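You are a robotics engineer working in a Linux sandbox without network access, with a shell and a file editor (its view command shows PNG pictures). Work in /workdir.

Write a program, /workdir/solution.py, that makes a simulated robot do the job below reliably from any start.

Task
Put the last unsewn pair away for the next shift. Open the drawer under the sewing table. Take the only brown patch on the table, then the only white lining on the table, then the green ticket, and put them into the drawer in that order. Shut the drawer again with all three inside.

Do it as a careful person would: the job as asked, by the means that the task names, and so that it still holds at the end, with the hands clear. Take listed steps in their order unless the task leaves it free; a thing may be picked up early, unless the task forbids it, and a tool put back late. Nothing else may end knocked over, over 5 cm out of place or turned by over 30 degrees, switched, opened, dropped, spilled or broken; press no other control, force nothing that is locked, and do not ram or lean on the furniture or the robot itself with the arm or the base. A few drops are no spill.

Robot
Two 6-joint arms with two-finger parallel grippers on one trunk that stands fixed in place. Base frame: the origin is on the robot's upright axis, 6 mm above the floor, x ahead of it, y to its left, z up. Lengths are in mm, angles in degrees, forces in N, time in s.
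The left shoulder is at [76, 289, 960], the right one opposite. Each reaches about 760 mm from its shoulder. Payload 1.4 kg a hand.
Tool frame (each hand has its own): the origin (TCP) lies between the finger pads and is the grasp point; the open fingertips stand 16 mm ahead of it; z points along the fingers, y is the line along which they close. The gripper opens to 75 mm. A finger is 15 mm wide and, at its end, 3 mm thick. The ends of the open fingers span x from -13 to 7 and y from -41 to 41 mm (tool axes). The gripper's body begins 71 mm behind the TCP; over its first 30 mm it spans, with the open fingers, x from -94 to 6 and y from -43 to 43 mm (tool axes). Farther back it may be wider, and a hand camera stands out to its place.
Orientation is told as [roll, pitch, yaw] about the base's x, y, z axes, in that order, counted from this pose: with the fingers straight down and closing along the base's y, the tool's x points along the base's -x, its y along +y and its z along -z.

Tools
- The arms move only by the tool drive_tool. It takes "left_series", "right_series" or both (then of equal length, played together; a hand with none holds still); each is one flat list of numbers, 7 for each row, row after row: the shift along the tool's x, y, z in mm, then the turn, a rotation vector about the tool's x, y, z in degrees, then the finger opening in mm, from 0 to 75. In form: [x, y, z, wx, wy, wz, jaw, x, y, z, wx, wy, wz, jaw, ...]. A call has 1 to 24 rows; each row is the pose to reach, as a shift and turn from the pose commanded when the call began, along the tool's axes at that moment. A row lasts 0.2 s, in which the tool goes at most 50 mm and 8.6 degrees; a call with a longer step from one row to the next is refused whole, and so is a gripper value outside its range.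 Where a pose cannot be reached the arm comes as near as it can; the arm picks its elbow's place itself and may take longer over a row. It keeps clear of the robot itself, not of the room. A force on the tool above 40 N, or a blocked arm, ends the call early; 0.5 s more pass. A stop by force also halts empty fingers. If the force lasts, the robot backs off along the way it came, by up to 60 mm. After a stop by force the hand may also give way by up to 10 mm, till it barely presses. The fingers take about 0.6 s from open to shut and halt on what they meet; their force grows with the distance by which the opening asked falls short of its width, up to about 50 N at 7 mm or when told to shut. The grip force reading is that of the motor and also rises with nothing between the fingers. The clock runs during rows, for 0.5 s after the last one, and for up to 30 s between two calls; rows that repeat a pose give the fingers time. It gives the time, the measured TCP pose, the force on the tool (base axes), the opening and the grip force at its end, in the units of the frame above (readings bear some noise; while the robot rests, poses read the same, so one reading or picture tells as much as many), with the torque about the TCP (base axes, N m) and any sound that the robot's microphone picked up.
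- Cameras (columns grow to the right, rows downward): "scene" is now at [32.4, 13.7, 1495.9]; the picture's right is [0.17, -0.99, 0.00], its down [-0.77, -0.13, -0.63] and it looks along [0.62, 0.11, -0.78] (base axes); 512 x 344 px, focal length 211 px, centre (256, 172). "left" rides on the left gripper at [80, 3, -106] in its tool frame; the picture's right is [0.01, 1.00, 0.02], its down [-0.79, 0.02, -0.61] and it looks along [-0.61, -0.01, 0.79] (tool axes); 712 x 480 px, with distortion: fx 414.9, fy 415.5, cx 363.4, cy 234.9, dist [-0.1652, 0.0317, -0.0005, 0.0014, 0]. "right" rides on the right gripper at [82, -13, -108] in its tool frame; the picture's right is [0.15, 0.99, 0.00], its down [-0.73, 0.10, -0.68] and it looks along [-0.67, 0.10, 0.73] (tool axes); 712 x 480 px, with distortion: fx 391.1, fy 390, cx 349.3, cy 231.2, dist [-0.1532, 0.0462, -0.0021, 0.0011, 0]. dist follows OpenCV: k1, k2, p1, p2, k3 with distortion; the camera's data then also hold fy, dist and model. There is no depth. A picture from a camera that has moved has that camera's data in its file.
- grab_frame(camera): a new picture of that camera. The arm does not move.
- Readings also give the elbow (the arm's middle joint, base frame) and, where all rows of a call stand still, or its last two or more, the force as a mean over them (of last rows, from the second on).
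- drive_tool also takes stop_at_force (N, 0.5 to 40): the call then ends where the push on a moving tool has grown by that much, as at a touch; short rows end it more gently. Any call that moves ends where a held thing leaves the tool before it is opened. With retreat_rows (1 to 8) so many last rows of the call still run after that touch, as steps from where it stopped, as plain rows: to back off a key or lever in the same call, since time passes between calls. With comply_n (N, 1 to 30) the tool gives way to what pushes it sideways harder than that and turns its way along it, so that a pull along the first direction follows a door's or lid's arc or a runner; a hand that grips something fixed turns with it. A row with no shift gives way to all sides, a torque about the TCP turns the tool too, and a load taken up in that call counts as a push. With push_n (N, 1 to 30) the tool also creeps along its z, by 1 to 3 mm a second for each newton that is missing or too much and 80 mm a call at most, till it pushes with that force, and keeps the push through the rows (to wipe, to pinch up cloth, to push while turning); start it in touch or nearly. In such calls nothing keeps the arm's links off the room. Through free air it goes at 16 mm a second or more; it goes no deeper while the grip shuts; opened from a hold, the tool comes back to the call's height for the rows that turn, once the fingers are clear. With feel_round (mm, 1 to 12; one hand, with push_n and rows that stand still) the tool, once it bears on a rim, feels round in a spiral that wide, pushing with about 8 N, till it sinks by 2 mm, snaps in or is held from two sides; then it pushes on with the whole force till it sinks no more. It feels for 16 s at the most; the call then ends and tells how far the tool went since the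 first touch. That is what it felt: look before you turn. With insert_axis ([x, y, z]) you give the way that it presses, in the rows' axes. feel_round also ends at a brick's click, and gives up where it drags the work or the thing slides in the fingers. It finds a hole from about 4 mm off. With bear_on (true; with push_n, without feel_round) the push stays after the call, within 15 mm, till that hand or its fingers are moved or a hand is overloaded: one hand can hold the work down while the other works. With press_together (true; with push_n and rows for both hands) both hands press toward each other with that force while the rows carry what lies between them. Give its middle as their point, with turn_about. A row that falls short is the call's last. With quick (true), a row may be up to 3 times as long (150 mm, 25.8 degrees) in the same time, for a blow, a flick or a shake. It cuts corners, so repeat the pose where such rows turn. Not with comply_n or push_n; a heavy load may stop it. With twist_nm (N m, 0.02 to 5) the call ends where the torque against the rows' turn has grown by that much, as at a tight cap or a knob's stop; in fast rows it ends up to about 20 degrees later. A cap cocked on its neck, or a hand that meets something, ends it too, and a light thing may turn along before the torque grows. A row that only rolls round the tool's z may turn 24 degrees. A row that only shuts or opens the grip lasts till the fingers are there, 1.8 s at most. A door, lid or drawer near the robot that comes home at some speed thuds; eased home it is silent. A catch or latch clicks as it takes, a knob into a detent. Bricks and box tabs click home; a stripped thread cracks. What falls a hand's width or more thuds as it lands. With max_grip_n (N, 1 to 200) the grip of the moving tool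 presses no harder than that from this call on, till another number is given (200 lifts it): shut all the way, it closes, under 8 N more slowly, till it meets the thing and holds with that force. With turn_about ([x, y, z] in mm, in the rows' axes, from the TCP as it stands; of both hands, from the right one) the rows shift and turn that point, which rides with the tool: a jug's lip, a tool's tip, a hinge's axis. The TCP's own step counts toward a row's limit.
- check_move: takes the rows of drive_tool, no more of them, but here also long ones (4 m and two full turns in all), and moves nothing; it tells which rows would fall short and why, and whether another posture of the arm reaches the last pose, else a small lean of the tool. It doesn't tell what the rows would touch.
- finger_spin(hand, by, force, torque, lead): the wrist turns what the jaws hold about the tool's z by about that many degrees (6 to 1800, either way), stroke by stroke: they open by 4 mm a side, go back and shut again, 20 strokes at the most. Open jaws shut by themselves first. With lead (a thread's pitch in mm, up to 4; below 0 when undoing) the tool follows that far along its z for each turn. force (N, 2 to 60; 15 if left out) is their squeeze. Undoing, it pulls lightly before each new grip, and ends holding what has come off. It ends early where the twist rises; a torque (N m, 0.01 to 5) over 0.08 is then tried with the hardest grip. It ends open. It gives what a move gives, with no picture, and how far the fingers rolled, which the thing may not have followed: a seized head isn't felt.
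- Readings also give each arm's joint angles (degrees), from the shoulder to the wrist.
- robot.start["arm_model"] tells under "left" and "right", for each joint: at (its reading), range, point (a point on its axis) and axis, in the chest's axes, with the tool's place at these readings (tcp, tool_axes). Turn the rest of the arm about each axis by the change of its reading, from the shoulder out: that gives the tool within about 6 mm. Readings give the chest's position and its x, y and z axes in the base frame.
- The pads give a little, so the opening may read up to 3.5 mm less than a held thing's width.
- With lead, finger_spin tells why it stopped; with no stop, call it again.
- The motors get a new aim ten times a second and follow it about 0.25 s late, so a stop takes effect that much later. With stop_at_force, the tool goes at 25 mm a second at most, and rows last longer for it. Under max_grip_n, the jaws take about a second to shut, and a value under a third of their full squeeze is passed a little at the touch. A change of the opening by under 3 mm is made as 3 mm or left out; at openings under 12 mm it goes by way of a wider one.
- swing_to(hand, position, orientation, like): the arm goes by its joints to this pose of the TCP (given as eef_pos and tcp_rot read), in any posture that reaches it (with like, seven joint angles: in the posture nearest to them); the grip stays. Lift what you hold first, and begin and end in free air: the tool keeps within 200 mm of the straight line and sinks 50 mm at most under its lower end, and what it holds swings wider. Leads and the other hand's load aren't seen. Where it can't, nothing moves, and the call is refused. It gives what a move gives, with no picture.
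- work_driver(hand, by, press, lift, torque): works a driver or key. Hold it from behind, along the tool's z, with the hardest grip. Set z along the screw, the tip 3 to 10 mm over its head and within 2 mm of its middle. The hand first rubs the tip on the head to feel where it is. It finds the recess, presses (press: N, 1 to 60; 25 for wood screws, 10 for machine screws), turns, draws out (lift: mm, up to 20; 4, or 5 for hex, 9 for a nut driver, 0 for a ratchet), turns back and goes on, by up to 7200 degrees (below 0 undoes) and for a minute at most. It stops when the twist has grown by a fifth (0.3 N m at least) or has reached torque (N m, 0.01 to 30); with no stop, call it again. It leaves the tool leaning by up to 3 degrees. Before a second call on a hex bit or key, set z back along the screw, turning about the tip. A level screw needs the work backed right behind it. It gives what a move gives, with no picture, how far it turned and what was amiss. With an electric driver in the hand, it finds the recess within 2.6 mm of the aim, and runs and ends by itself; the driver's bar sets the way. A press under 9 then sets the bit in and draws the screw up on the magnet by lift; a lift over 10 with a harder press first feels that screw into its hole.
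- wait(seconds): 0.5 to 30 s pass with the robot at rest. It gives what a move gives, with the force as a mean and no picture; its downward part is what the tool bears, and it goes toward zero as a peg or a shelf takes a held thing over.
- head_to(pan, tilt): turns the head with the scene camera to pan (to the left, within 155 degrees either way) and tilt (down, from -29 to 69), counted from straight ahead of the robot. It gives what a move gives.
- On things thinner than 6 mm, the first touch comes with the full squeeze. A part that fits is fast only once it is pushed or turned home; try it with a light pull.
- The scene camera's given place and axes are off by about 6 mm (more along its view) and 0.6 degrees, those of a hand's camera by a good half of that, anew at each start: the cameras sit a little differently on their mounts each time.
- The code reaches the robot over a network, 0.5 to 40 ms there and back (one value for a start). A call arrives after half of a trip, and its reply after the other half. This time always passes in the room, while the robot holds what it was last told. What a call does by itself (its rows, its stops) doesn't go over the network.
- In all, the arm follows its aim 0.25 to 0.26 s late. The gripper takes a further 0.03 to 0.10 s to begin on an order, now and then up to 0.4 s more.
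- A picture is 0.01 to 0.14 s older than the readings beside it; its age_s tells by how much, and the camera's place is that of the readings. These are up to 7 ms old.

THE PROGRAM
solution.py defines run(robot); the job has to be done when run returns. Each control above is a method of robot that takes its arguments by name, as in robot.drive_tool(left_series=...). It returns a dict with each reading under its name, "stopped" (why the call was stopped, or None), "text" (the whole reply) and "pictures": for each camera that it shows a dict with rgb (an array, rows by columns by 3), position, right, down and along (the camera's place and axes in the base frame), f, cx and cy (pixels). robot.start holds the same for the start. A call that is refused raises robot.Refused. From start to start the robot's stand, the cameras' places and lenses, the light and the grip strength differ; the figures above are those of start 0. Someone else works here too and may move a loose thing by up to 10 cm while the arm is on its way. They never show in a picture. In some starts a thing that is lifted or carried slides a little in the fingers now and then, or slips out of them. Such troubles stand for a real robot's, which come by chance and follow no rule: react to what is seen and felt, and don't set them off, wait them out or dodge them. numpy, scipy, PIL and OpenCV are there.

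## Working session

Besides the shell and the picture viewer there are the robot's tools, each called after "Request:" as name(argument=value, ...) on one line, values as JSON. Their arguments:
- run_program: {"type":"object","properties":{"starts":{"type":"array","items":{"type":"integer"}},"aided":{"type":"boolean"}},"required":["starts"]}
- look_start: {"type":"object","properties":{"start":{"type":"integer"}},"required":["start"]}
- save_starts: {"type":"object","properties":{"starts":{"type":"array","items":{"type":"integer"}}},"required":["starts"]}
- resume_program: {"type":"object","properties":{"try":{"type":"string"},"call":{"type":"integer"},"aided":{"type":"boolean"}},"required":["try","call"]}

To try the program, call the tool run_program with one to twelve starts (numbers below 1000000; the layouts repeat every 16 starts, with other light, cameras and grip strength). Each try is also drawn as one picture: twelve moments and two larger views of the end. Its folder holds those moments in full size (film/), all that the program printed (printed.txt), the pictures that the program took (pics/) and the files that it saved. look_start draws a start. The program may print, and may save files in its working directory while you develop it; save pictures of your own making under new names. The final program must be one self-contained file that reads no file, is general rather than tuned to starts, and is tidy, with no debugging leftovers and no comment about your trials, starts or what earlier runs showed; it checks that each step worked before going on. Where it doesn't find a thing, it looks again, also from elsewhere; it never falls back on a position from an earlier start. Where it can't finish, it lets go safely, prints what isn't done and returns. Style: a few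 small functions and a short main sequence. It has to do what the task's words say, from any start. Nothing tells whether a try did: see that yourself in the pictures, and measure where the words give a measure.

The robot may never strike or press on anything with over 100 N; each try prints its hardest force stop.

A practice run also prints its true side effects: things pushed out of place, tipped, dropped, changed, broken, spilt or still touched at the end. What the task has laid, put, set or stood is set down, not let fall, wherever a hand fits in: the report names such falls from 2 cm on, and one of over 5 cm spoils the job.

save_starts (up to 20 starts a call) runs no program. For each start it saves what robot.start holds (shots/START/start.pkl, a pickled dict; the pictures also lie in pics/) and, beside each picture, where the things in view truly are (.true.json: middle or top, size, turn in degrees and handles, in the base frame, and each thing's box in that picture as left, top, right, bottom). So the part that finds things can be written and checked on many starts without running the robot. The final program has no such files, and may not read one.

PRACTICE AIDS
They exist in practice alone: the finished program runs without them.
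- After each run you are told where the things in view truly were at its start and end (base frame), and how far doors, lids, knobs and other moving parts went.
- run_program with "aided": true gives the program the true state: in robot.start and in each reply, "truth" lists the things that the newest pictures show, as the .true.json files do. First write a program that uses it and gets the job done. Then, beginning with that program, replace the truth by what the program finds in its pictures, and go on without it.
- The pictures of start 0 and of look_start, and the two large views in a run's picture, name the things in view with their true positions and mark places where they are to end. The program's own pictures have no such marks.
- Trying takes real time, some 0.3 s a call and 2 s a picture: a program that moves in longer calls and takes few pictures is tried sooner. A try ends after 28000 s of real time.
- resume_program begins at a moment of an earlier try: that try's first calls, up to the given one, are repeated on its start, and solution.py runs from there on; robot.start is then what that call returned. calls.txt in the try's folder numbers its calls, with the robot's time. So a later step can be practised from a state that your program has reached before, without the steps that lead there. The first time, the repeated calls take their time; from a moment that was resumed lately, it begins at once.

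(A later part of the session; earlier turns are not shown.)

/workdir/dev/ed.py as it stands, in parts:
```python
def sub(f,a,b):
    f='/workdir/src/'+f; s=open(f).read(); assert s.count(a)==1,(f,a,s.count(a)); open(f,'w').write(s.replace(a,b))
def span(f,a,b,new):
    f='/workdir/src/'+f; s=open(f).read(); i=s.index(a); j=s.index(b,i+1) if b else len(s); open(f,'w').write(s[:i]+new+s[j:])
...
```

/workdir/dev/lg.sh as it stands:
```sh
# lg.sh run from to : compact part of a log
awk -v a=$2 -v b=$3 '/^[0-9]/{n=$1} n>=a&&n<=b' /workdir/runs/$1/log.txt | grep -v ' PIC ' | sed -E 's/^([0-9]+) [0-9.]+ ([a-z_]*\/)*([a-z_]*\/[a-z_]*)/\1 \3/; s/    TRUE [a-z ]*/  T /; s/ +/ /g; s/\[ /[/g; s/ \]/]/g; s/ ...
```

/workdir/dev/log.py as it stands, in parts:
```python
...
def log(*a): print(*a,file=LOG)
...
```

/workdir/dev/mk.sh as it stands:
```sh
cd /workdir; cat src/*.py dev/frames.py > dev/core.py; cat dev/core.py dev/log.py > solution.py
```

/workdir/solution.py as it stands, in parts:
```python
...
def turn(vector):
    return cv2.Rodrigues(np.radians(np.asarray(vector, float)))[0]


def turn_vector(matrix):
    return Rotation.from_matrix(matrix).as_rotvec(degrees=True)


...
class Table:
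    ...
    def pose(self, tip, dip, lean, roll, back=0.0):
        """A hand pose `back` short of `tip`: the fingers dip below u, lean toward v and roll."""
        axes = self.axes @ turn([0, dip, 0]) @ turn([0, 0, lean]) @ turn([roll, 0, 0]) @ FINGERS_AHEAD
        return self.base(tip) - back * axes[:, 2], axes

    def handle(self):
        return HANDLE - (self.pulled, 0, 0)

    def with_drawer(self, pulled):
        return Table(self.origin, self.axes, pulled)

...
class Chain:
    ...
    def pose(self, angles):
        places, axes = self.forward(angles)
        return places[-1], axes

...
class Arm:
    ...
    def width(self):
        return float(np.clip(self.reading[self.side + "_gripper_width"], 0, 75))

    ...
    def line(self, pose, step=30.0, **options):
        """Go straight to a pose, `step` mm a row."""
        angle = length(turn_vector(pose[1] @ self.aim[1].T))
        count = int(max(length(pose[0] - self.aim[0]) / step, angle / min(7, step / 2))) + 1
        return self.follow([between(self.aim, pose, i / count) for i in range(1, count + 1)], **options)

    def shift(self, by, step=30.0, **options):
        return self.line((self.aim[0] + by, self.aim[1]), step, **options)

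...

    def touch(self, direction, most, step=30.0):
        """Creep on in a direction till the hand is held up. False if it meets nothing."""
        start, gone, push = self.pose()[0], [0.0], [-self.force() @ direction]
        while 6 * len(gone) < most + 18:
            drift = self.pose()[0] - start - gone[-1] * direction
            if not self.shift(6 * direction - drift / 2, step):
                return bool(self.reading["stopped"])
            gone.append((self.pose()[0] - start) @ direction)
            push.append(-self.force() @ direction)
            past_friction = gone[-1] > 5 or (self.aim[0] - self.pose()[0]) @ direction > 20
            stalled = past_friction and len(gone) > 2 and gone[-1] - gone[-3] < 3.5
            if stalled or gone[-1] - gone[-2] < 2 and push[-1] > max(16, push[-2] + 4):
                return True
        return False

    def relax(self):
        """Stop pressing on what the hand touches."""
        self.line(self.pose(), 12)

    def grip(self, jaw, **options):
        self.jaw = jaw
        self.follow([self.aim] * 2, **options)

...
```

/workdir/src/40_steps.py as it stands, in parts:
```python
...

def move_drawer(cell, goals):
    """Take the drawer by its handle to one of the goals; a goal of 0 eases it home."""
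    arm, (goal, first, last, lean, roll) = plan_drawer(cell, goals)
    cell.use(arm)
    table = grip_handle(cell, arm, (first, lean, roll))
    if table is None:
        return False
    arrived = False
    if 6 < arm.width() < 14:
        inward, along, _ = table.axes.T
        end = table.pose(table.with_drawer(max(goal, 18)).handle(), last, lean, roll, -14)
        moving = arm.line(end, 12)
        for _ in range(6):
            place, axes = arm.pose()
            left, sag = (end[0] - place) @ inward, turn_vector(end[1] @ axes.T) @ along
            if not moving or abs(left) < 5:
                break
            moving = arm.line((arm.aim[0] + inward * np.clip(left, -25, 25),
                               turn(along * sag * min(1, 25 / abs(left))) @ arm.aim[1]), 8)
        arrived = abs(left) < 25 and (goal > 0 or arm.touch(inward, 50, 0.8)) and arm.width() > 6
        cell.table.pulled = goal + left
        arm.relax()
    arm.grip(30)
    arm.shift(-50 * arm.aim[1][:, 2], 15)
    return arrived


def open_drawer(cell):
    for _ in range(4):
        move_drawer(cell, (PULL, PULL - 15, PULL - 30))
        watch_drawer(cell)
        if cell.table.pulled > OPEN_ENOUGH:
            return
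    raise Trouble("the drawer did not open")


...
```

```bash
cd /workdir; sh dev/lg.sh 018_start344 220 292 150; echo; sh dev/lg.sh 018_start348 222 300 130
```

```text
220 lay/grip r [-70 -22 -89] aim [-3 -3 -7] [69 -15 -90] F [-1 -1 1] w 36 0
 T [-36 -26 -99] top -93 1 [-45 9 -100] [-72 -36 -93] [-28 -60 -99] [-1 -17 -104]
222 309 lay r [-101 -28 -85] aim [4 5 5] [80 -16 -91] F [-1 0 -2] w 36 0
 T [-36 -26 -99] top -93 1 [-45 9 -100] [-72 -36 -93] [-28 -60 -99] [-1 -17 -104]
224 311 lay r [-60 -26 -2] aim [4 3 6] [80 -16 -91] F [0 0 -2] w 36 0
 T [-36 -26 -99] top -93 1 [-45 9 -100] [-72 -36 -93] [-28 -60 -99] [-1 -17 -104]
227 park/travel r [-83 -418 297] aim [-1 0 2] [75 -15 -3] F [6 -1 4] w 36 0
228 park/travel r [-383 -515 403] aim [0 0 0] [85 -41 82] F [2 0 3] w 36 0
 T 175.7
 T [-13 -0 -104] top -94 1 [-56 76 -101] [-81 -58 -96] [28 -79 -107] [54 55 -107]
 T [-16 -13 -102] top -90 1 [-96 12 -90] [-27 -98 -101] [66 -31 -106] [-6 71 -106]
 T [-36 -26 -99] top -93 1 [-45 9 -100] [-72 -36 -93] [-28 -60 -99] [-1 -17 -104]
 > find_pull 179 0.82 [-179 0 0]
 > in_drawer green ticket True
 > choose the drawer's handle right [0 80 42 0 -90] room 20
231 grip_handle/travel r [-45 -222 126] aim [-2 -1 -4] [75 2 -31] F [3 0 1] w 46 0
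232 grip_handle/travel r [-205 -19 -16] aim [-1 -3 -4] [89 1 -90] F [0 0 3] w 46 0
 T [-36 -26 -99] top -93 1 [-45 9 -100] [-72 -36 -93] [-28 -60 -99] [-1 -17 -104]
 > find_handle 1.12 [5 11 25 -1 1 -1]
234 grip_handle/reach r [-205 8 -30] aim [0 -1 -3] [80 0 -90] F [0 0 1] w 34 0
235 reach/shift r [-204 10 -31] aim [-1 -3 -4] [80 1 -90] F [0 0 1] w 34 0
 T [-36 -26 -99] top -93 1 [-45 9 -100] [-72 -36 -93] [-28 -60 -99] [-1 -17 -104]
 > find_handle 1.75 [-3 1 -4 -1 -2 -2]
237 grip_handle/reach r [-204 9 -76] aim [3 0 -3] [80 0 -90] F [-2 -1 2] w 34 0
238 reach/shift r [-201 8 -79] aim [4 0 -3] [80 0 -90] F [-1 -2 2] w 34 0
239 grip_handle/grip r [-199 9 -80] aim [2 -1 -2] [80 0 -89] F [-2 -2 2] w 9 54
240 shut_drawer/move_drawer r [-53 2 -78] aim [22 7 4] [45 -2 -93] F [-1 1 0] w 0 37 !! stopped in row 14 (right hand): the held thing left the tool; 
241 touch/shift r [-51 3 -77] aim [4 0 -1] [45 -2 -94] F [-5 -2 3] w 0 37
242 touch/shift r [-51 2 -78] aim [9 0 -1] [46 -2 -94] F [-8 -2 5] w 0 37
243 touch/shift r [-49 2 -78] aim [14 0 -1] [46 -3 -95] F [-11 -3 7] w 0 37
244 touch/shift r [-44 1 -78] aim [15 1 -1] [46 -3 -95] F [-10 -2 8] w 0 37
245 touch/shift r [-38 1 -77] aim [15 2 -2] [46 -3 -96] F [-10 -3 7] w 0 37
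246 touch/shift r [-32 1 -78] aim [15 2 -2] [46 -3 -96] F [-10 -3 8] w 0 38
247 touch/shift r [-27 1 -78] aim [15 3 -2] [46 -4 -96] F [-11 -3 7] w 0 36
248 touch/shift r [-20 1 -78] aim [15 4 -2] [46 -4 -96] F [-11 -3 9] w 0 37
249 touch/shift r [-20 0 -78] aim [20 5 -2] [47 -4 -96] F [-16 -3 10] w 0 38
250 touch/shift r [-19 0 -78] aim [26 7 -2] [48 -5 -97] F [-18 -3 13] w 0 36
251 move_drawer/relax r [-21 2 -77] aim [2 -2 -1] [47 -5 -97] F [0 2 0] w 0 37
252 move_drawer/grip r [-19 2 -77] aim [0 -2 -1] [47 -5 -97] F [-2 0 1] w 30 0
253 move_drawer/shift r [-49 4 -47] aim [-4 0 5] [47 -5 -97] F [2 3 -4] w 30 0
255 park/travel r [-271 -35 399] aim [0 3 4] [64 35 -50] F [1 0 -2] w 30 0
256 park/travel r [-322 -502 397] aim [2 1 6] [72 -39 64] F [3 -1 4] w 30 0
257 park/travel r [-385 -517 397] aim [2 2 6] [84 -42 82] F [2 0 0] w 30 0
 T -0.0
 T [162 -1 -104] top -94 1 [121 75 -101] [95 -57 -96] [205 -79 -107] [231 55 -107]
 T [160 -13 -102] top -90 1 [81 12 -90] [150 -98 -101] [243 -31 -106] [171 71 -106]
 T [140 -26 -99] top -93 1 [132 9 -100] [105 -35 -93] [149 -60 -99] [176 -17 -104]
 > find_pull 1 0.79 [-1 2 0]
 > choose the drawer's handle left [0 42 42 0 90] room 30
260 grip_handle/travel l [-54 655 269] aim [0 2 -1] [69 34 -14] F [-1 -1 0] w 46 0
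261 grip_handle/travel l [-8 86 133] aim [1 3 -6] [45 6 76] F [-1 2 3] w 46 0
262 grip_handle/travel l [-76 8 -38] aim [1 7 -4] [42 -1 89] F [-1 0 2] w 46 0
 T [140 -26 -99] top -93 1 [132 9 -100] [105 -35 -93] [149 -60 -99] [176 -17 -104]
 > find_handle 2.02 [7 -1 2 -3 -0 -0]
264 grip_handle/reach l [-42 -9 -58] aim [2 6 -6] [41 0 89] F [-3 5 3] w 34 0
265 reach/shift l [-39 -5 -61] aim [0 7 -8] [41 0 89] F [1 -1 2] w 34 0
 T [140 -26 -99] top -93 1 [132 9 -100] [105 -35 -93] [149 -60 -99] [176 -17 -104]
 > find_handle 2.05 [-0 -0 -0 -4 0 0]
267 grip_handle/reach l [-12 -10 -85] aim [2 6 -7] [41 0 89] F [-5 6 4] w 34 0
268 reach/shift l [-8 -6 -90] aim [1 9 -9] [41 0 89] F [1 -2 0] w 34 0
269 grip_handle/grip l [-6 -7 -88] aim [-1 9 -11] [41 0 88] F [0 -1 2] w 9 54
270 shut_drawer/move_drawer l [-9 -10 -87] aim [-17 6 -5] [40 -1 87] F [11 -6 -6] w 9 54
271 shut_drawer/move_drawer l [-24 -10 -88] aim [-19 6 -5] [41 -1 87] F [10 -4 -5] w 9 54
272 touch/shift l [-24 -10 -88] aim [-13 6 -4] [41 -1 87] F [6 0 -3] w 9 54
273 touch/shift l [-24 -9 -88] aim [-7 5 -4] [42 -1 87] F [1 4 -1] w 9 54
274 touch/shift l [-24 -9 -88] aim [-1 5 -4] [43 -1 88] F [0 4 1] w 9 54
275 touch/shift l [-23 -7 -88] aim [3 2 -3] [43 0 88] F [-4 7 3] w 9 54
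276 touch/shift l [-22 -6 -89] aim [9 0 -3] [44 1 88] F [-7 6 5] w 9 54
277 touch/shift l [-21 -6 -89] aim [13 -2 -2] [44 1 88] F [-11 9 7] w 9 54
278 touch/shift l [-17 -6 -89] aim [16 -4 -2] [44 2 88] F [-10 8 6] w 9 54
279 touch/shift l [-10 -6 -89] aim [15 -6 -1] [44 2 88] F [-11 9 7] w 9 54
280 touch/shift l [-5 -6 -89] aim [16 -8 -1] [44 3 88] F [-11 8 7] w 9 54 !! heard: thud
281 touch/shift l [-5 -6 -89] aim [22 -10 0] [45 4 88] F [-14 11 8] w 9 54
282 touch/shift l [-5 -5 -89] aim [28 -13 1] [46 5 89] F [-18 12 11] w 9 54
283 move_drawer/relax l [-8 -7 -88] aim [3 2 -1] [46 5 88] F [1 0 -1] w 9 54
284 move_drawer/grip l [-7 -7 -89] aim [2 2 -1] [46 5 88] F [-2 2 0] w 29 0
285 move_drawer/shift l [-43 -12 -59] aim [3 2 5] [47 4 89] F [5 -9 -6] w 29 0
287 park/travel l [-292 111 402] aim [-2 2 1] [67 -37 55] F [1 1 -2] w 29 0
288 park/travel l [-320 589 400] aim [-1 0 3] [72 38 -63] F [2 0 2] w 29 0
289 park/travel l [-564 705 407] aim [0 -1 5] [109 37 -119] F [-4 6 8] w 29 0
 T 0.0
 T [163 -1 -104] top -94 1 [121 75 -101] [96 -57 -96] [205 -79 -107] [231 55 -107]
 T [161 -13 -102] top -90 1 [81 12 -90] [151 -98 -101] [243 -31 -106] [171 71 -106]
 T [140 -26 -99] top -93 1 [132 9 -100] [105 -35 -93] [149 -60 -99] [176 -17 -104]
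 > find_pull 2 0.75 [-2 0 0]

222 park/travel l [337 500 415] aim [-3 -1 6] [51 16 -18] F [1 -2 -1] w 36 0
 T 203.2
 T [-50 23 -102] top -93 1 [-96 98 -97] [-115 -36 -97] [-5 -53 -108] [15 82 -108]
 T [-37 -21 -102] top -95 1 [-86 48 -98] [-97 -82 -98] [16 -86 -108] [22 39 -107]
 T [-45 -8 -101] top -99 1 [-60 23 -100] [-79 -25 -99] [-29 -40 -104] [-11 7 -105]
 > find_pull 199 0.92 [-199 -2 0]
 > in_drawer green ticket True
 > choose the drawer's handle left [0 60 42 0 90] room 30
225 grip_handle/travel l [211 -19 222] aim [3 1 -4] [76 -7 36] F [-3 5 -2] w 46 0
226 grip_handle/travel l [-242 11 -9] aim [4 2 -6] [71 0 90] F [-2 0 3] w 46 0
 T [-45 -8 -101] top -99 1 [-60 23 -100] [-79 -25 -99] [-29 -40 -104] [-11 7 -105]
 > find_handle 3.12 [-9 1 7 -2 4 -2]
228 grip_handle/reach l [-241 -4 -42] aim [2 2 -3] [61 0 90] F [8 7 2] w 34 0
229 reach/shift l [-237 0 -50] aim [0 -2 2] [60 1 90] F [-6 -8 -2] w 34 0
 T [-45 -8 -101] top -99 1 [-60 23 -100] [-79 -25 -99] [-29 -40 -104] [-11 7 -105]
 > find_handle 2.69 [-2 0 -4 -5 4 -5]
231 grip_handle/reach l [-226 -3 -80] aim [5 1 -6] [61 0 89] F [-2 -1 0] w 34 0
232 reach/shift l [-221 -1 -88] aim [4 1 -4] [61 0 89] F [-2 0 0] w 34 0
233 grip_handle/grip l [-218 -1 -87] aim [2 0 -5] [60 0 90] F [-3 -1 0] w 9 60
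234 shut_drawer/move_drawer l [-76 -2 -86] aim [40 2 3] [49 0 90] F [-13 -3 3] w 9 60
235 shut_drawer/move_drawer l [-51 -2 -85] aim [39 2 3] [45 0 90] F [-10 2 6] w 9 60
236 shut_drawer/move_drawer l [-30 -3 -84] aim [33 2 1] [41 0 90] F [-13 -4 3] w 9 60
237 shut_drawer/move_drawer l [-30 -2 -84] aim [27 2 2] [41 0 90] F [-8 1 5] w 9 60
238 shut_drawer/move_drawer l [-31 -3 -84] aim [21 2 2] [41 0 90] F [-7 -2 3] w 9 61
239 shut_drawer/move_drawer l [-31 -3 -84] aim [16 2 2] [41 0 90] F [-6 -2 3] w 9 60
240 shut_drawer/move_drawer l [-32 -3 -84] aim [11 3 2] [41 0 90] F [-6 -5 0] w 9 60
241 touch/shift l [-31 -3 -84] aim [16 3 2] [42 -1 90] F [-8 -5 0] w 9 60
242 touch/shift l [-30 -3 -84] aim [21 2 2] [42 -1 90] F [-10 -4 -1] w 9 60
243 move_drawer/relax l [-32 -3 -85] aim [2 0 0] [42 -1 90] F [0 2 2] w 9 60
244 move_drawer/grip l [-32 -3 -85] aim [2 0 0] [42 -1 90] F [-2 -1 0] w 29 0
245 move_drawer/shift l [-64 0 -56] aim [-3 -3 5] [41 -1 90] F [3 2 -1] w 29 0
247 park/travel l [281 86 220] aim [1 0 7] [69 10 31] F [-1 0 -2] w 29 0
248 park/travel l [335 500 416] aim [-1 -1 5] [52 15 -18] F [-1 -2 -6] w 29 0
 T 23.3
 T [128 22 -102] top -93 1 [84 98 -97] [64 -36 -97] [174 -53 -108] [194 82 -108]
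 T [141 -21 -102] top -94 1 [93 48 -98] [81 -82 -99] [195 -86 -108] [201 39 -107]
 T [134 -9 -101] top -99 1 [119 23 -100] [100 -26 -99] [149 -42 -103] [168 7 -105]
 > find_pull 24 0.88 [-24 0 0]
 > choose the drawer's handle left [0 35 42 0 90] room 30
251 grip_handle/travel l [196 12 153] aim [2 2 -4] [67 15 42] F [0 -2 2] w 45 0
252 grip_handle/travel l [-95 17 -36] aim [2 -2 -2] [37 1 90] F [0 1 1] w 45 0
 T [134 -9 -101] top -99 1 [119 23 -100] [100 -26 -99] [149 -42 -103] [168 7 -105]
 > find_handle 2.34 [-6 -4 3 -1 -6 -2]
254 grip_handle/reach l [-74 -7 -55] aim [4 -1 -2] [36 0 90] F [-1 0 0] w 33 0
255 reach/shift l [-71 -9 -56] aim [5 1 -3] [36 0 89] F [-1 1 2] w 33 0
 T [134 -9 -101] top -99 1 [119 23 -100] [100 -26 -99] [149 -42 -103] [168 7 -105]
 > find_handle 2.04 [3 1 -3 -4 -3 -6]
257 grip_handle/reach l [-36 -6 -84] aim [4 0 -1] [36 0 90] F [-1 -2 0] w 33 0
258 reach/shift l [-32 -4 -86] aim [3 -1 1] [35 0 90] F [-2 -1 -1] w 33 0
259 grip_handle/grip l [-30 -4 -85] aim [2 -1 0] [35 0 90] F [-2 -1 0] w 9 60
260 shut_drawer/move_drawer l [-30 -4 -86] aim [2 -2 0] [41 0 90] F [-5 -4 -1] w 9 59
261 touch/shift l [-29 -4 -86] aim [8 -2 1] [42 0 90] F [-5 -2 0] w 9 60
262 touch/shift l [-29 -3 -87] aim [13 -2 1] [42 0 90] F [-8 -1 0] w 9 60
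263 touch/shift l [-28 -3 -87] aim [18 -2 2] [43 0 90] F [-10 3 4] w 9 60
264 touch/shift l [-27 -3 -87] aim [24 -3 2] [44 0 90] F [-11 0 1] w 9 60
265 move_drawer/relax l [-30 -3 -87] aim [2 0 0] [44 0 90] F [-2 -2 0] w 9 60
266 move_drawer/grip l [-29 -3 -87] aim [1 0 0] [44 0 90] F [-2 -2 -1] w 29 0
267 move_drawer/shift l [-59 0 -58] aim [-4 -4 6] [44 0 91] F [3 2 0] w 29 0
269 park/travel l [285 86 222] aim [0 0 6] [69 9 31] F [4 -8 2] w 29 0
270 park/travel l [336 499 416] aim [-2 0 5] [51 16 -18] F [-1 -1 -5] w 29 0
 T 22.7
 T [129 22 -102] top -93 1 [84 98 -97] [64 -36 -97] [174 -53 -108] [194 82 -108]
 T [141 -21 -102] top -94 1 [94 48 -98] [82 -82 -99] [195 -86 -108] [202 39 -107]
 T [135 -9 -101] top -99 1 [120 23 -100] [101 -26 -99] [150 -42 -103] [169 7 -105]
 > find_pull 24 0.91 [-24 0 0]
 > choose the drawer's handle left [0 42 42 -30 90] room 30
273 grip_handle/travel l [254 111 206] aim [2 1 -3] [56 1 35] F [-1 4 1] w 45 0
274 grip_handle/travel l [-77 46 -44] aim [2 -1 0] [44 -29 90] F [1 1 4] w 45 0
 T [135 -9 -101] top -99 1 [120 23 -100] [101 -26 -99] [150 -42 -103] [169 7 -105]
 > find_handle 1.94 [-9 3 9 -1 -1 0]
276 grip_handle/reach l [-71 15 -50] aim [3 0 -1] [43 -30 90] F [3 3 3] w 33 0
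277 reach/shift l [-70 12 -51] aim [5 1 -1] [43 -30 90] F [-2 1 2] w 33 0
 T [135 -9 -101] top -99 1 [120 23 -100] [101 -26 -99] [150 -42 -103] [169 7 -105]
 > find_handle 1.57 [3 -1 -3 -1 -1 -1]
279 grip_handle/reach l [-37 -8 -76] aim [0 1 -3] [42 -30 89] F [1 2 2] w 33 0
280 reach/shift l [-37 -7 -79] aim [0 0 -3] [42 -30 90] F [1 2 2] w 33 0
281 grip_handle/grip l [-38 -8 -79] aim [0 0 -3] [41 -30 89] F [1 4 4] w 9 60
282 shut_drawer/move_drawer l [-36 -8 -79] aim [5 0 0] [41 -30 88] F [-5 1 -1] w 9 60
283 touch/shift l [-35 -8 -79] aim [10 0 0] [42 -31 88] F [-8 3 1] w 9 60
284 touch/shift l [-34 -7 -79] aim [15 0 0] [42 -31 88] F [-11 6 4] w 9 60
285 touch/shift l [-29 -7 -79] aim [16 -1 0] [42 -31 88] F [-9 7 4] w 9 60
286 touch/shift l [-23 -7 -79] aim [16 -1 0] [42 -31 88] F [-11 6 4] w 9 60
287 touch/shift l [-17 -7 -79] aim [15 -1 0] [43 -31 88] F [-11 7 4] w 9 60
288 touch/shift l [-11 -7 -79] aim [15 -2 1] [42 -31 88] F [-12 6 5] w 9 60 !! heard: thud
289 touch/shift l [-10 -7 -80] aim [21 -2 1] [43 -32 88] F [-15 9 6] w 9 60
290 touch/shift l [-10 -7 -80] aim [26 -2 1] [44 -32 88] F [-18 12 7] w 9 60
291 move_drawer/relax l [-13 -7 -79] aim [3 0 0] [44 -32 88] F [-1 1 2] w 9 60
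292 move_drawer/grip l [-12 -7 -79] aim [2 0 0] [44 -32 88] F [0 1 1] w 29 0
293 move_drawer/shift l [-41 19 -55] aim [0 -1 5] [44 -31 89] F [-1 -2 -4] w 29 0
295 park/travel l [298 80 226] aim [1 1 6] [52 -1 38] F [0 1 -2] w 29 0
296 park/travel l [335 500 417] aim [-1 -1 4] [51 16 -18] F [6 2 7] w 29 0
 T 0.0
 T [152 22 -102] top -93 1 [107 97 -97] [87 -36 -97] [197 -52 -108] [217 81 -108]
 T [164 -22 -102] top -94 1 [117 49 -98] [105 -83 -99] [218 -87 -108] [224 38 -107]
 T [158 -9 -101] top -99 1 [142 23 -100] [123 -25 -99] [173 -41 -103] [192 8 -105]
 > find_pull 4 0.88 [-4 0 0]
```

```bash
cd /workdir; for d in runs/01[4-8]*; do echo -n "$(basename $d): "; grep -h 'heard' $d/log.txt | awk '{printf "%s:%s ", $1, $3}'; echo; done; cat dev/ed.py; for d in runs/01[6-8]*; do echo -n "$(basename $d): "; grep -h 'open_drawer/move_drawer' $d/log.txt | head -1 | sed -E 's/ +/ /g' | cut -c1-150; done
```

```text
014_start200: 221:move_drawer/touch/shift 
014_start201: 
014_start202: 
014_start203: 
014_start204: 212:move_drawer/touch/shift 
014_start205: 
014_start206: 316:move_drawer/touch/shift 
014_start207: 220:move_drawer/touch/shift 
015_start203: 
016_start193: 
016_start195: 
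016_start197: 266:move_drawer/touch/shift 
016_start198: 339:move_drawer/touch/shift 
016_start201: 242:move_drawer/touch/shift 
016_start203: 237:move_drawer/touch/shift 
016_start205: 
016_start206: 256:move_drawer/touch/shift 
017_start320: 
017_start321: 
017_start322: 
017_start323: 341:move_drawer/touch/shift 
017_start324: 
017_start327: 220:move_drawer/touch/shift 
017_start331: 
017_start333: 245:move_drawer/touch/shift 
018_start322: 285:move_drawer/touch/shift 
018_start323: 
018_start339: 
018_start341: 
018_start344: 280:move_drawer/touch/shift 
018_start346: 240:move_drawer/touch/shift 
018_start348: 288:move_drawer/touch/shift 
018_start351: 
def sub(f,a,b):
    f='/workdir/src/'+f; s=open(f).read(); assert s.count(a)==1,(f,a,s.count(a)); open(f,'w').write(s.replace(a,b))
def span(f,a,b,new):
    f='/workdir/src/'+f; s=open(f).read(); i=s.index(a); j=s.index(b,i+1) if b else len(s); open(f,'w').write(s[:i]+new+s[j:])
H,A,V,P,S='10_head.py','20_arm.py','30_vision.py','35_pieces.py','40_steps.py'
016_start193: 17 open_drawer/move_drawer/grip_handle PIC right
016_start195: 48 open_drawer/move_drawer/grip_handle PIC left
016_start197: 17 open_drawer/move_drawer/grip_handle PIC right
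016_start198: 17 open_drawer/move_drawer/grip_handle PIC right
016_start201: 17 open_drawer/move_drawer/grip_handle PIC right
016_start203: 17 open_drawer/move_drawer/grip_handle PIC right
016_start205: 18 open_drawer/move_drawer/grip_handle PIC left
016_start206: 17 open_drawer/move_drawer/grip_handle PIC right
017_start320: 17 open_drawer/move_drawer/grip_handle PIC right
017_start321: 17 open_drawer/move_drawer/grip_handle PIC right
017_start322: 17 open_drawer/move_drawer/grip_handle PIC right
017_start323: 18 open_drawer/move_drawer/grip_handle PIC left
017_start324: 17 open_drawer/move_drawer/grip_handle PIC right
017_start327: 17 open_drawer/move_drawer/grip_handle PIC right
017_start331: 17 open_drawer/move_drawer/grip_handle PIC right
017_start333: 18 open_drawer/move_drawer/grip_handle PIC left
018_start322: 17 open_drawer/move_drawer/grip_handle PIC right
018_start323: 18 open_drawer/move_drawer/grip_handle PIC left
018_start339: 18 open_drawer/move_drawer/grip_handle PIC left
018_start341: 17 open_drawer/move_drawer/grip_handle PIC right
018_start344: 17 open_drawer/move_drawer/grip_handle PIC right
018_start346: 17 open_drawer/move_drawer/grip_handle PIC right
018_start348: 18 open_drawer/move_drawer/grip_handle PIC left
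018_start351: 18 open_drawer/move_drawer/grip_handle PIC leftgrep: runs/015_start203/log.txt: No such file or directory
```

```bash
cd /workdir; cat > dev/sh.py <<'E'
import sys,glob,re
for r in sys.argv[1:]:
  for d in sorted(glob.glob(f'/workdir/runs/{r}*')):
    out=[]
    try: L=open(d+'/log.txt').read().split('\n')
    except: continue
    for l in L:
        if re.search(r'(shut_drawer/move_drawer|move_drawer/touch/shift|ease_home\S*) [lr] ',l):
            g=re.findall(r'\[([^\]]*)\]',l); f=lambda s:float(s.split()[0])
            out.append(('M' if 'touch' not in l and 'ease' not in l else '')+'%.0f/%.0f/%.0f'%(f(g[0]),f(g[1]),-f(g[3]))+('*' if 'thud' in l else ''))
    print(d.split('/')[-1][-7:],' '.join(out))
E
python3 dev/sh.py 017 018
```

```text
tart320 M-48/20/10 M-27/18/12 -22/19/10 -14/17/9 -7/16/10 -4/19/14 -3/24/20
tart321 M-46/19/7 M-24/16/8 -18/16/9 -12/16/8 -6/16/9 -2/18/14 -2/24/20
tart322 M-24/13/11 M-12/13/12 -5/12/10 2/12/12 2/17/19
tart323 M-20/5/9 M-14/5/10 -7/4/8 -3/6/13* -2/12/24
tart324 M-31/10/8 M-20/10/7 -15/10/8 -9/10/8 -2/10/8 0/13/16 1/19/19
tart327 M-20/7/12 M-13/8/9 -8/8/8 -1/8/9 4/9/12* 4/15/16 4/21/20
tart331 M-41/16/8 M-23/15/7 -17/15/7 -11/15/8 -8/17/11 -7/23/16
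tart333 M-43/16/12 M-26/15/12 -19/14/12 -13/14/12 -7/14/11 -1/14/12 1/18/20*
tart322 M-31/16/11 M-14/15/9 -7/15/10 -2/15/11* -0/20/18
tart323 M-20/7/9 M-13/6/11 -6/6/9 -2/7/11 -1/12/25
tart339 M-23/8/8 M-11/5/7 -4/5/7 -4/10/21
tart341 M-38/13/8 M-24/12/10 -17/12/8 -10/11/11 -4/11/9 2/11/10 7/12/14 7/17/23
tart344 M-54/22/1 -52/4/5 -51/9/8 -50/14/11 -44/15/10 -38/15/10 -32/15/10 -27/15/11 -21/15/11 -20/20/16 -20/26/18 M-10/-17/-11 M-25/-19/-10 -25/-13/-6 -24/-7/-1 -24/-1/-0 -23/3/4 -22/9/7 -21/13/11 -18/16/10 -11/15/11 -6/16/11* -6/22/14 -5/28/18
tart346 M-47/18/11 M-26/17/11 -20/16/10 -13/16/11 -7/15/10 -2/16/16* -2/22/19 -2/28/23
tart348 M-77/40/13 M-51/39/10 M-30/33/13 M-31/27/8 M-31/21/7 M-32/16/6 M-32/11/6 -31/16/8 -30/21/10 M-30/2/5 -30/8/5 -29/13/8 -28/18/10 -28/24/11 M-37/5/5 -36/10/8 -35/15/11 -30/16/9 -24/16/11 -17/15/11 -11/15/12* -11/21/15 -10/26/18
tart351 M-44/21/10 M-22/20/11 -14/19/10 -13/23/17
```

```bash
cd /workdir/dev; python3 - <<'E'
from ed import *
sub(A,'''    def touch(self, direction, most, step=30.0):
        """Creep on in a direction till the hand is held up. False if it meets nothing."""''','''    def touch(self, direction, most, step=30.0, firm=-np.inf):
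        """Creep on in a direction till the hand is held up, pushing with `firm` N at least.
        False if it meets nothing."""''')
sub(A,'''            if stalled or gone[-1] - gone[-2] < 2 and push[-1] > max(16, push[-2] + 4):
                return True''','''            pressing = gone[-1] - gone[-2] < 2 and push[-1] > max(16, push[-2] + 4)
            if (stalled or pressing) and push[-1] > firm:
                return True''')
span(S,'''    arrived = False
    if 6 < arm.width() < 14:''','''def open_drawer''','''    arrived = 6 < arm.width() < 14 and draw(cell, arm, table, goal, (last, lean, roll))
    arm.grip(30)
    arm.shift(-50 * arm.aim[1][:, 2], 15)
    return arrived


''')
sub(S,'''def move_drawer(cell, goals):
    """Take the drawer by its handle to one of the goals; a goal of 0 eases it home."""''','''def draw(cell, arm, table, goal, stance):
    """Move the gripped handle along the runners; a goal of 0 eases the drawer home."""
    inward, along, _ = table.axes.T
    stop, sense = (goal, -1) if goal else (min(18, table.pulled), 1)
    end = table.pose(table.with_drawer(stop).handle(), *stance, -14)
    moving = arm.line(end, 12)
    for _ in range(6):
        place, axes = arm.pose()
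        left, sag = sense * (end[0] - place) @ inward, turn_vector(end[1] @ axes.T) @ along
        if not moving or left < 5:
            break
        moving = arm.line((arm.aim[0] + inward * sense * min(left, 25),
                           turn(along * sag * min(1, 25 / left)) @ arm.aim[1]), 8)
    cell.table.pulled = goal + sense * left
    arrived = left < 25 and (goal > 0 or arm.touch(inward, 70, 0.8, firm=17)) and arm.width() > 6
    arm.relax()
    return arrived


def move_drawer(cell, goals):
    """Take the drawer by its handle to one of the goals and let go. False if it didn't get there."""''')
E
cd ..; sed -n '/^def draw/,/^def plan_slide/p' src/40_steps.py; sh dev/mk.sh; python3 -m pyflakes solution.py 2>&1 | head
```

```text
def draw(cell, arm, table, goal, stance):
    """Move the gripped handle along the runners; a goal of 0 eases the drawer home."""
    inward, along, _ = table.axes.T
    stop, sense = (goal, -1) if goal else (min(18, table.pulled), 1)
    end = table.pose(table.with_drawer(stop).handle(), *stance, -14)
    moving = arm.line(end, 12)
    for _ in range(6):
        place, axes = arm.pose()
        left, sag = sense * (end[0] - place) @ inward, turn_vector(end[1] @ axes.T) @ along
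        if not moving or left < 5:
            break
        moving = arm.line((arm.aim[0] + inward * sense * min(left, 25),
                           turn(along * sag * min(1, 25 / left)) @ arm.aim[1]), 8)
    cell.table.pulled = goal + sense * left
    arrived = left < 25 and (goal > 0 or arm.touch(inward, 70, 0.8, firm=17)) and arm.width() > 6
    arm.relax()
    return arrived


def move_drawer(cell, goals):
    """Take the drawer by its handle to one of the goals and let go. False if it didn't get there."""
    arm, (goal, first, last, lean, roll) = plan_drawer(cell, goals)
    cell.use(arm)
    table = grip_handle(cell, arm, (first, lean, roll))
    if table is None:
        return False
    arrived = 6 < arm.width() < 14 and draw(cell, arm, table, goal, (last, lean, roll))
    arm.grip(30)
    arm.shift(-50 * arm.aim[1][:, 2], 15)
    return arrived


def open_drawer(cell):
    for _ in range(4):
        move_drawer(cell, (PULL, PULL - 15, PULL - 30))
        watch_drawer(cell)
        if cell.table.pulled > OPEN_ENOUGH:
            return
    raise Trouble("the drawer did not open")


def shut_drawer(cell):
    for _ in range(4):
        home = move_drawer(cell, (0,))
        watch_drawer(cell)
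        if home and cell.table.pulled < 7:
            return
    raise Trouble("the drawer did not shut")


# ---------------------------------------------------------------- the pieces

def plan_slide(cell, places):
python3.13: No module named pyflakes
```

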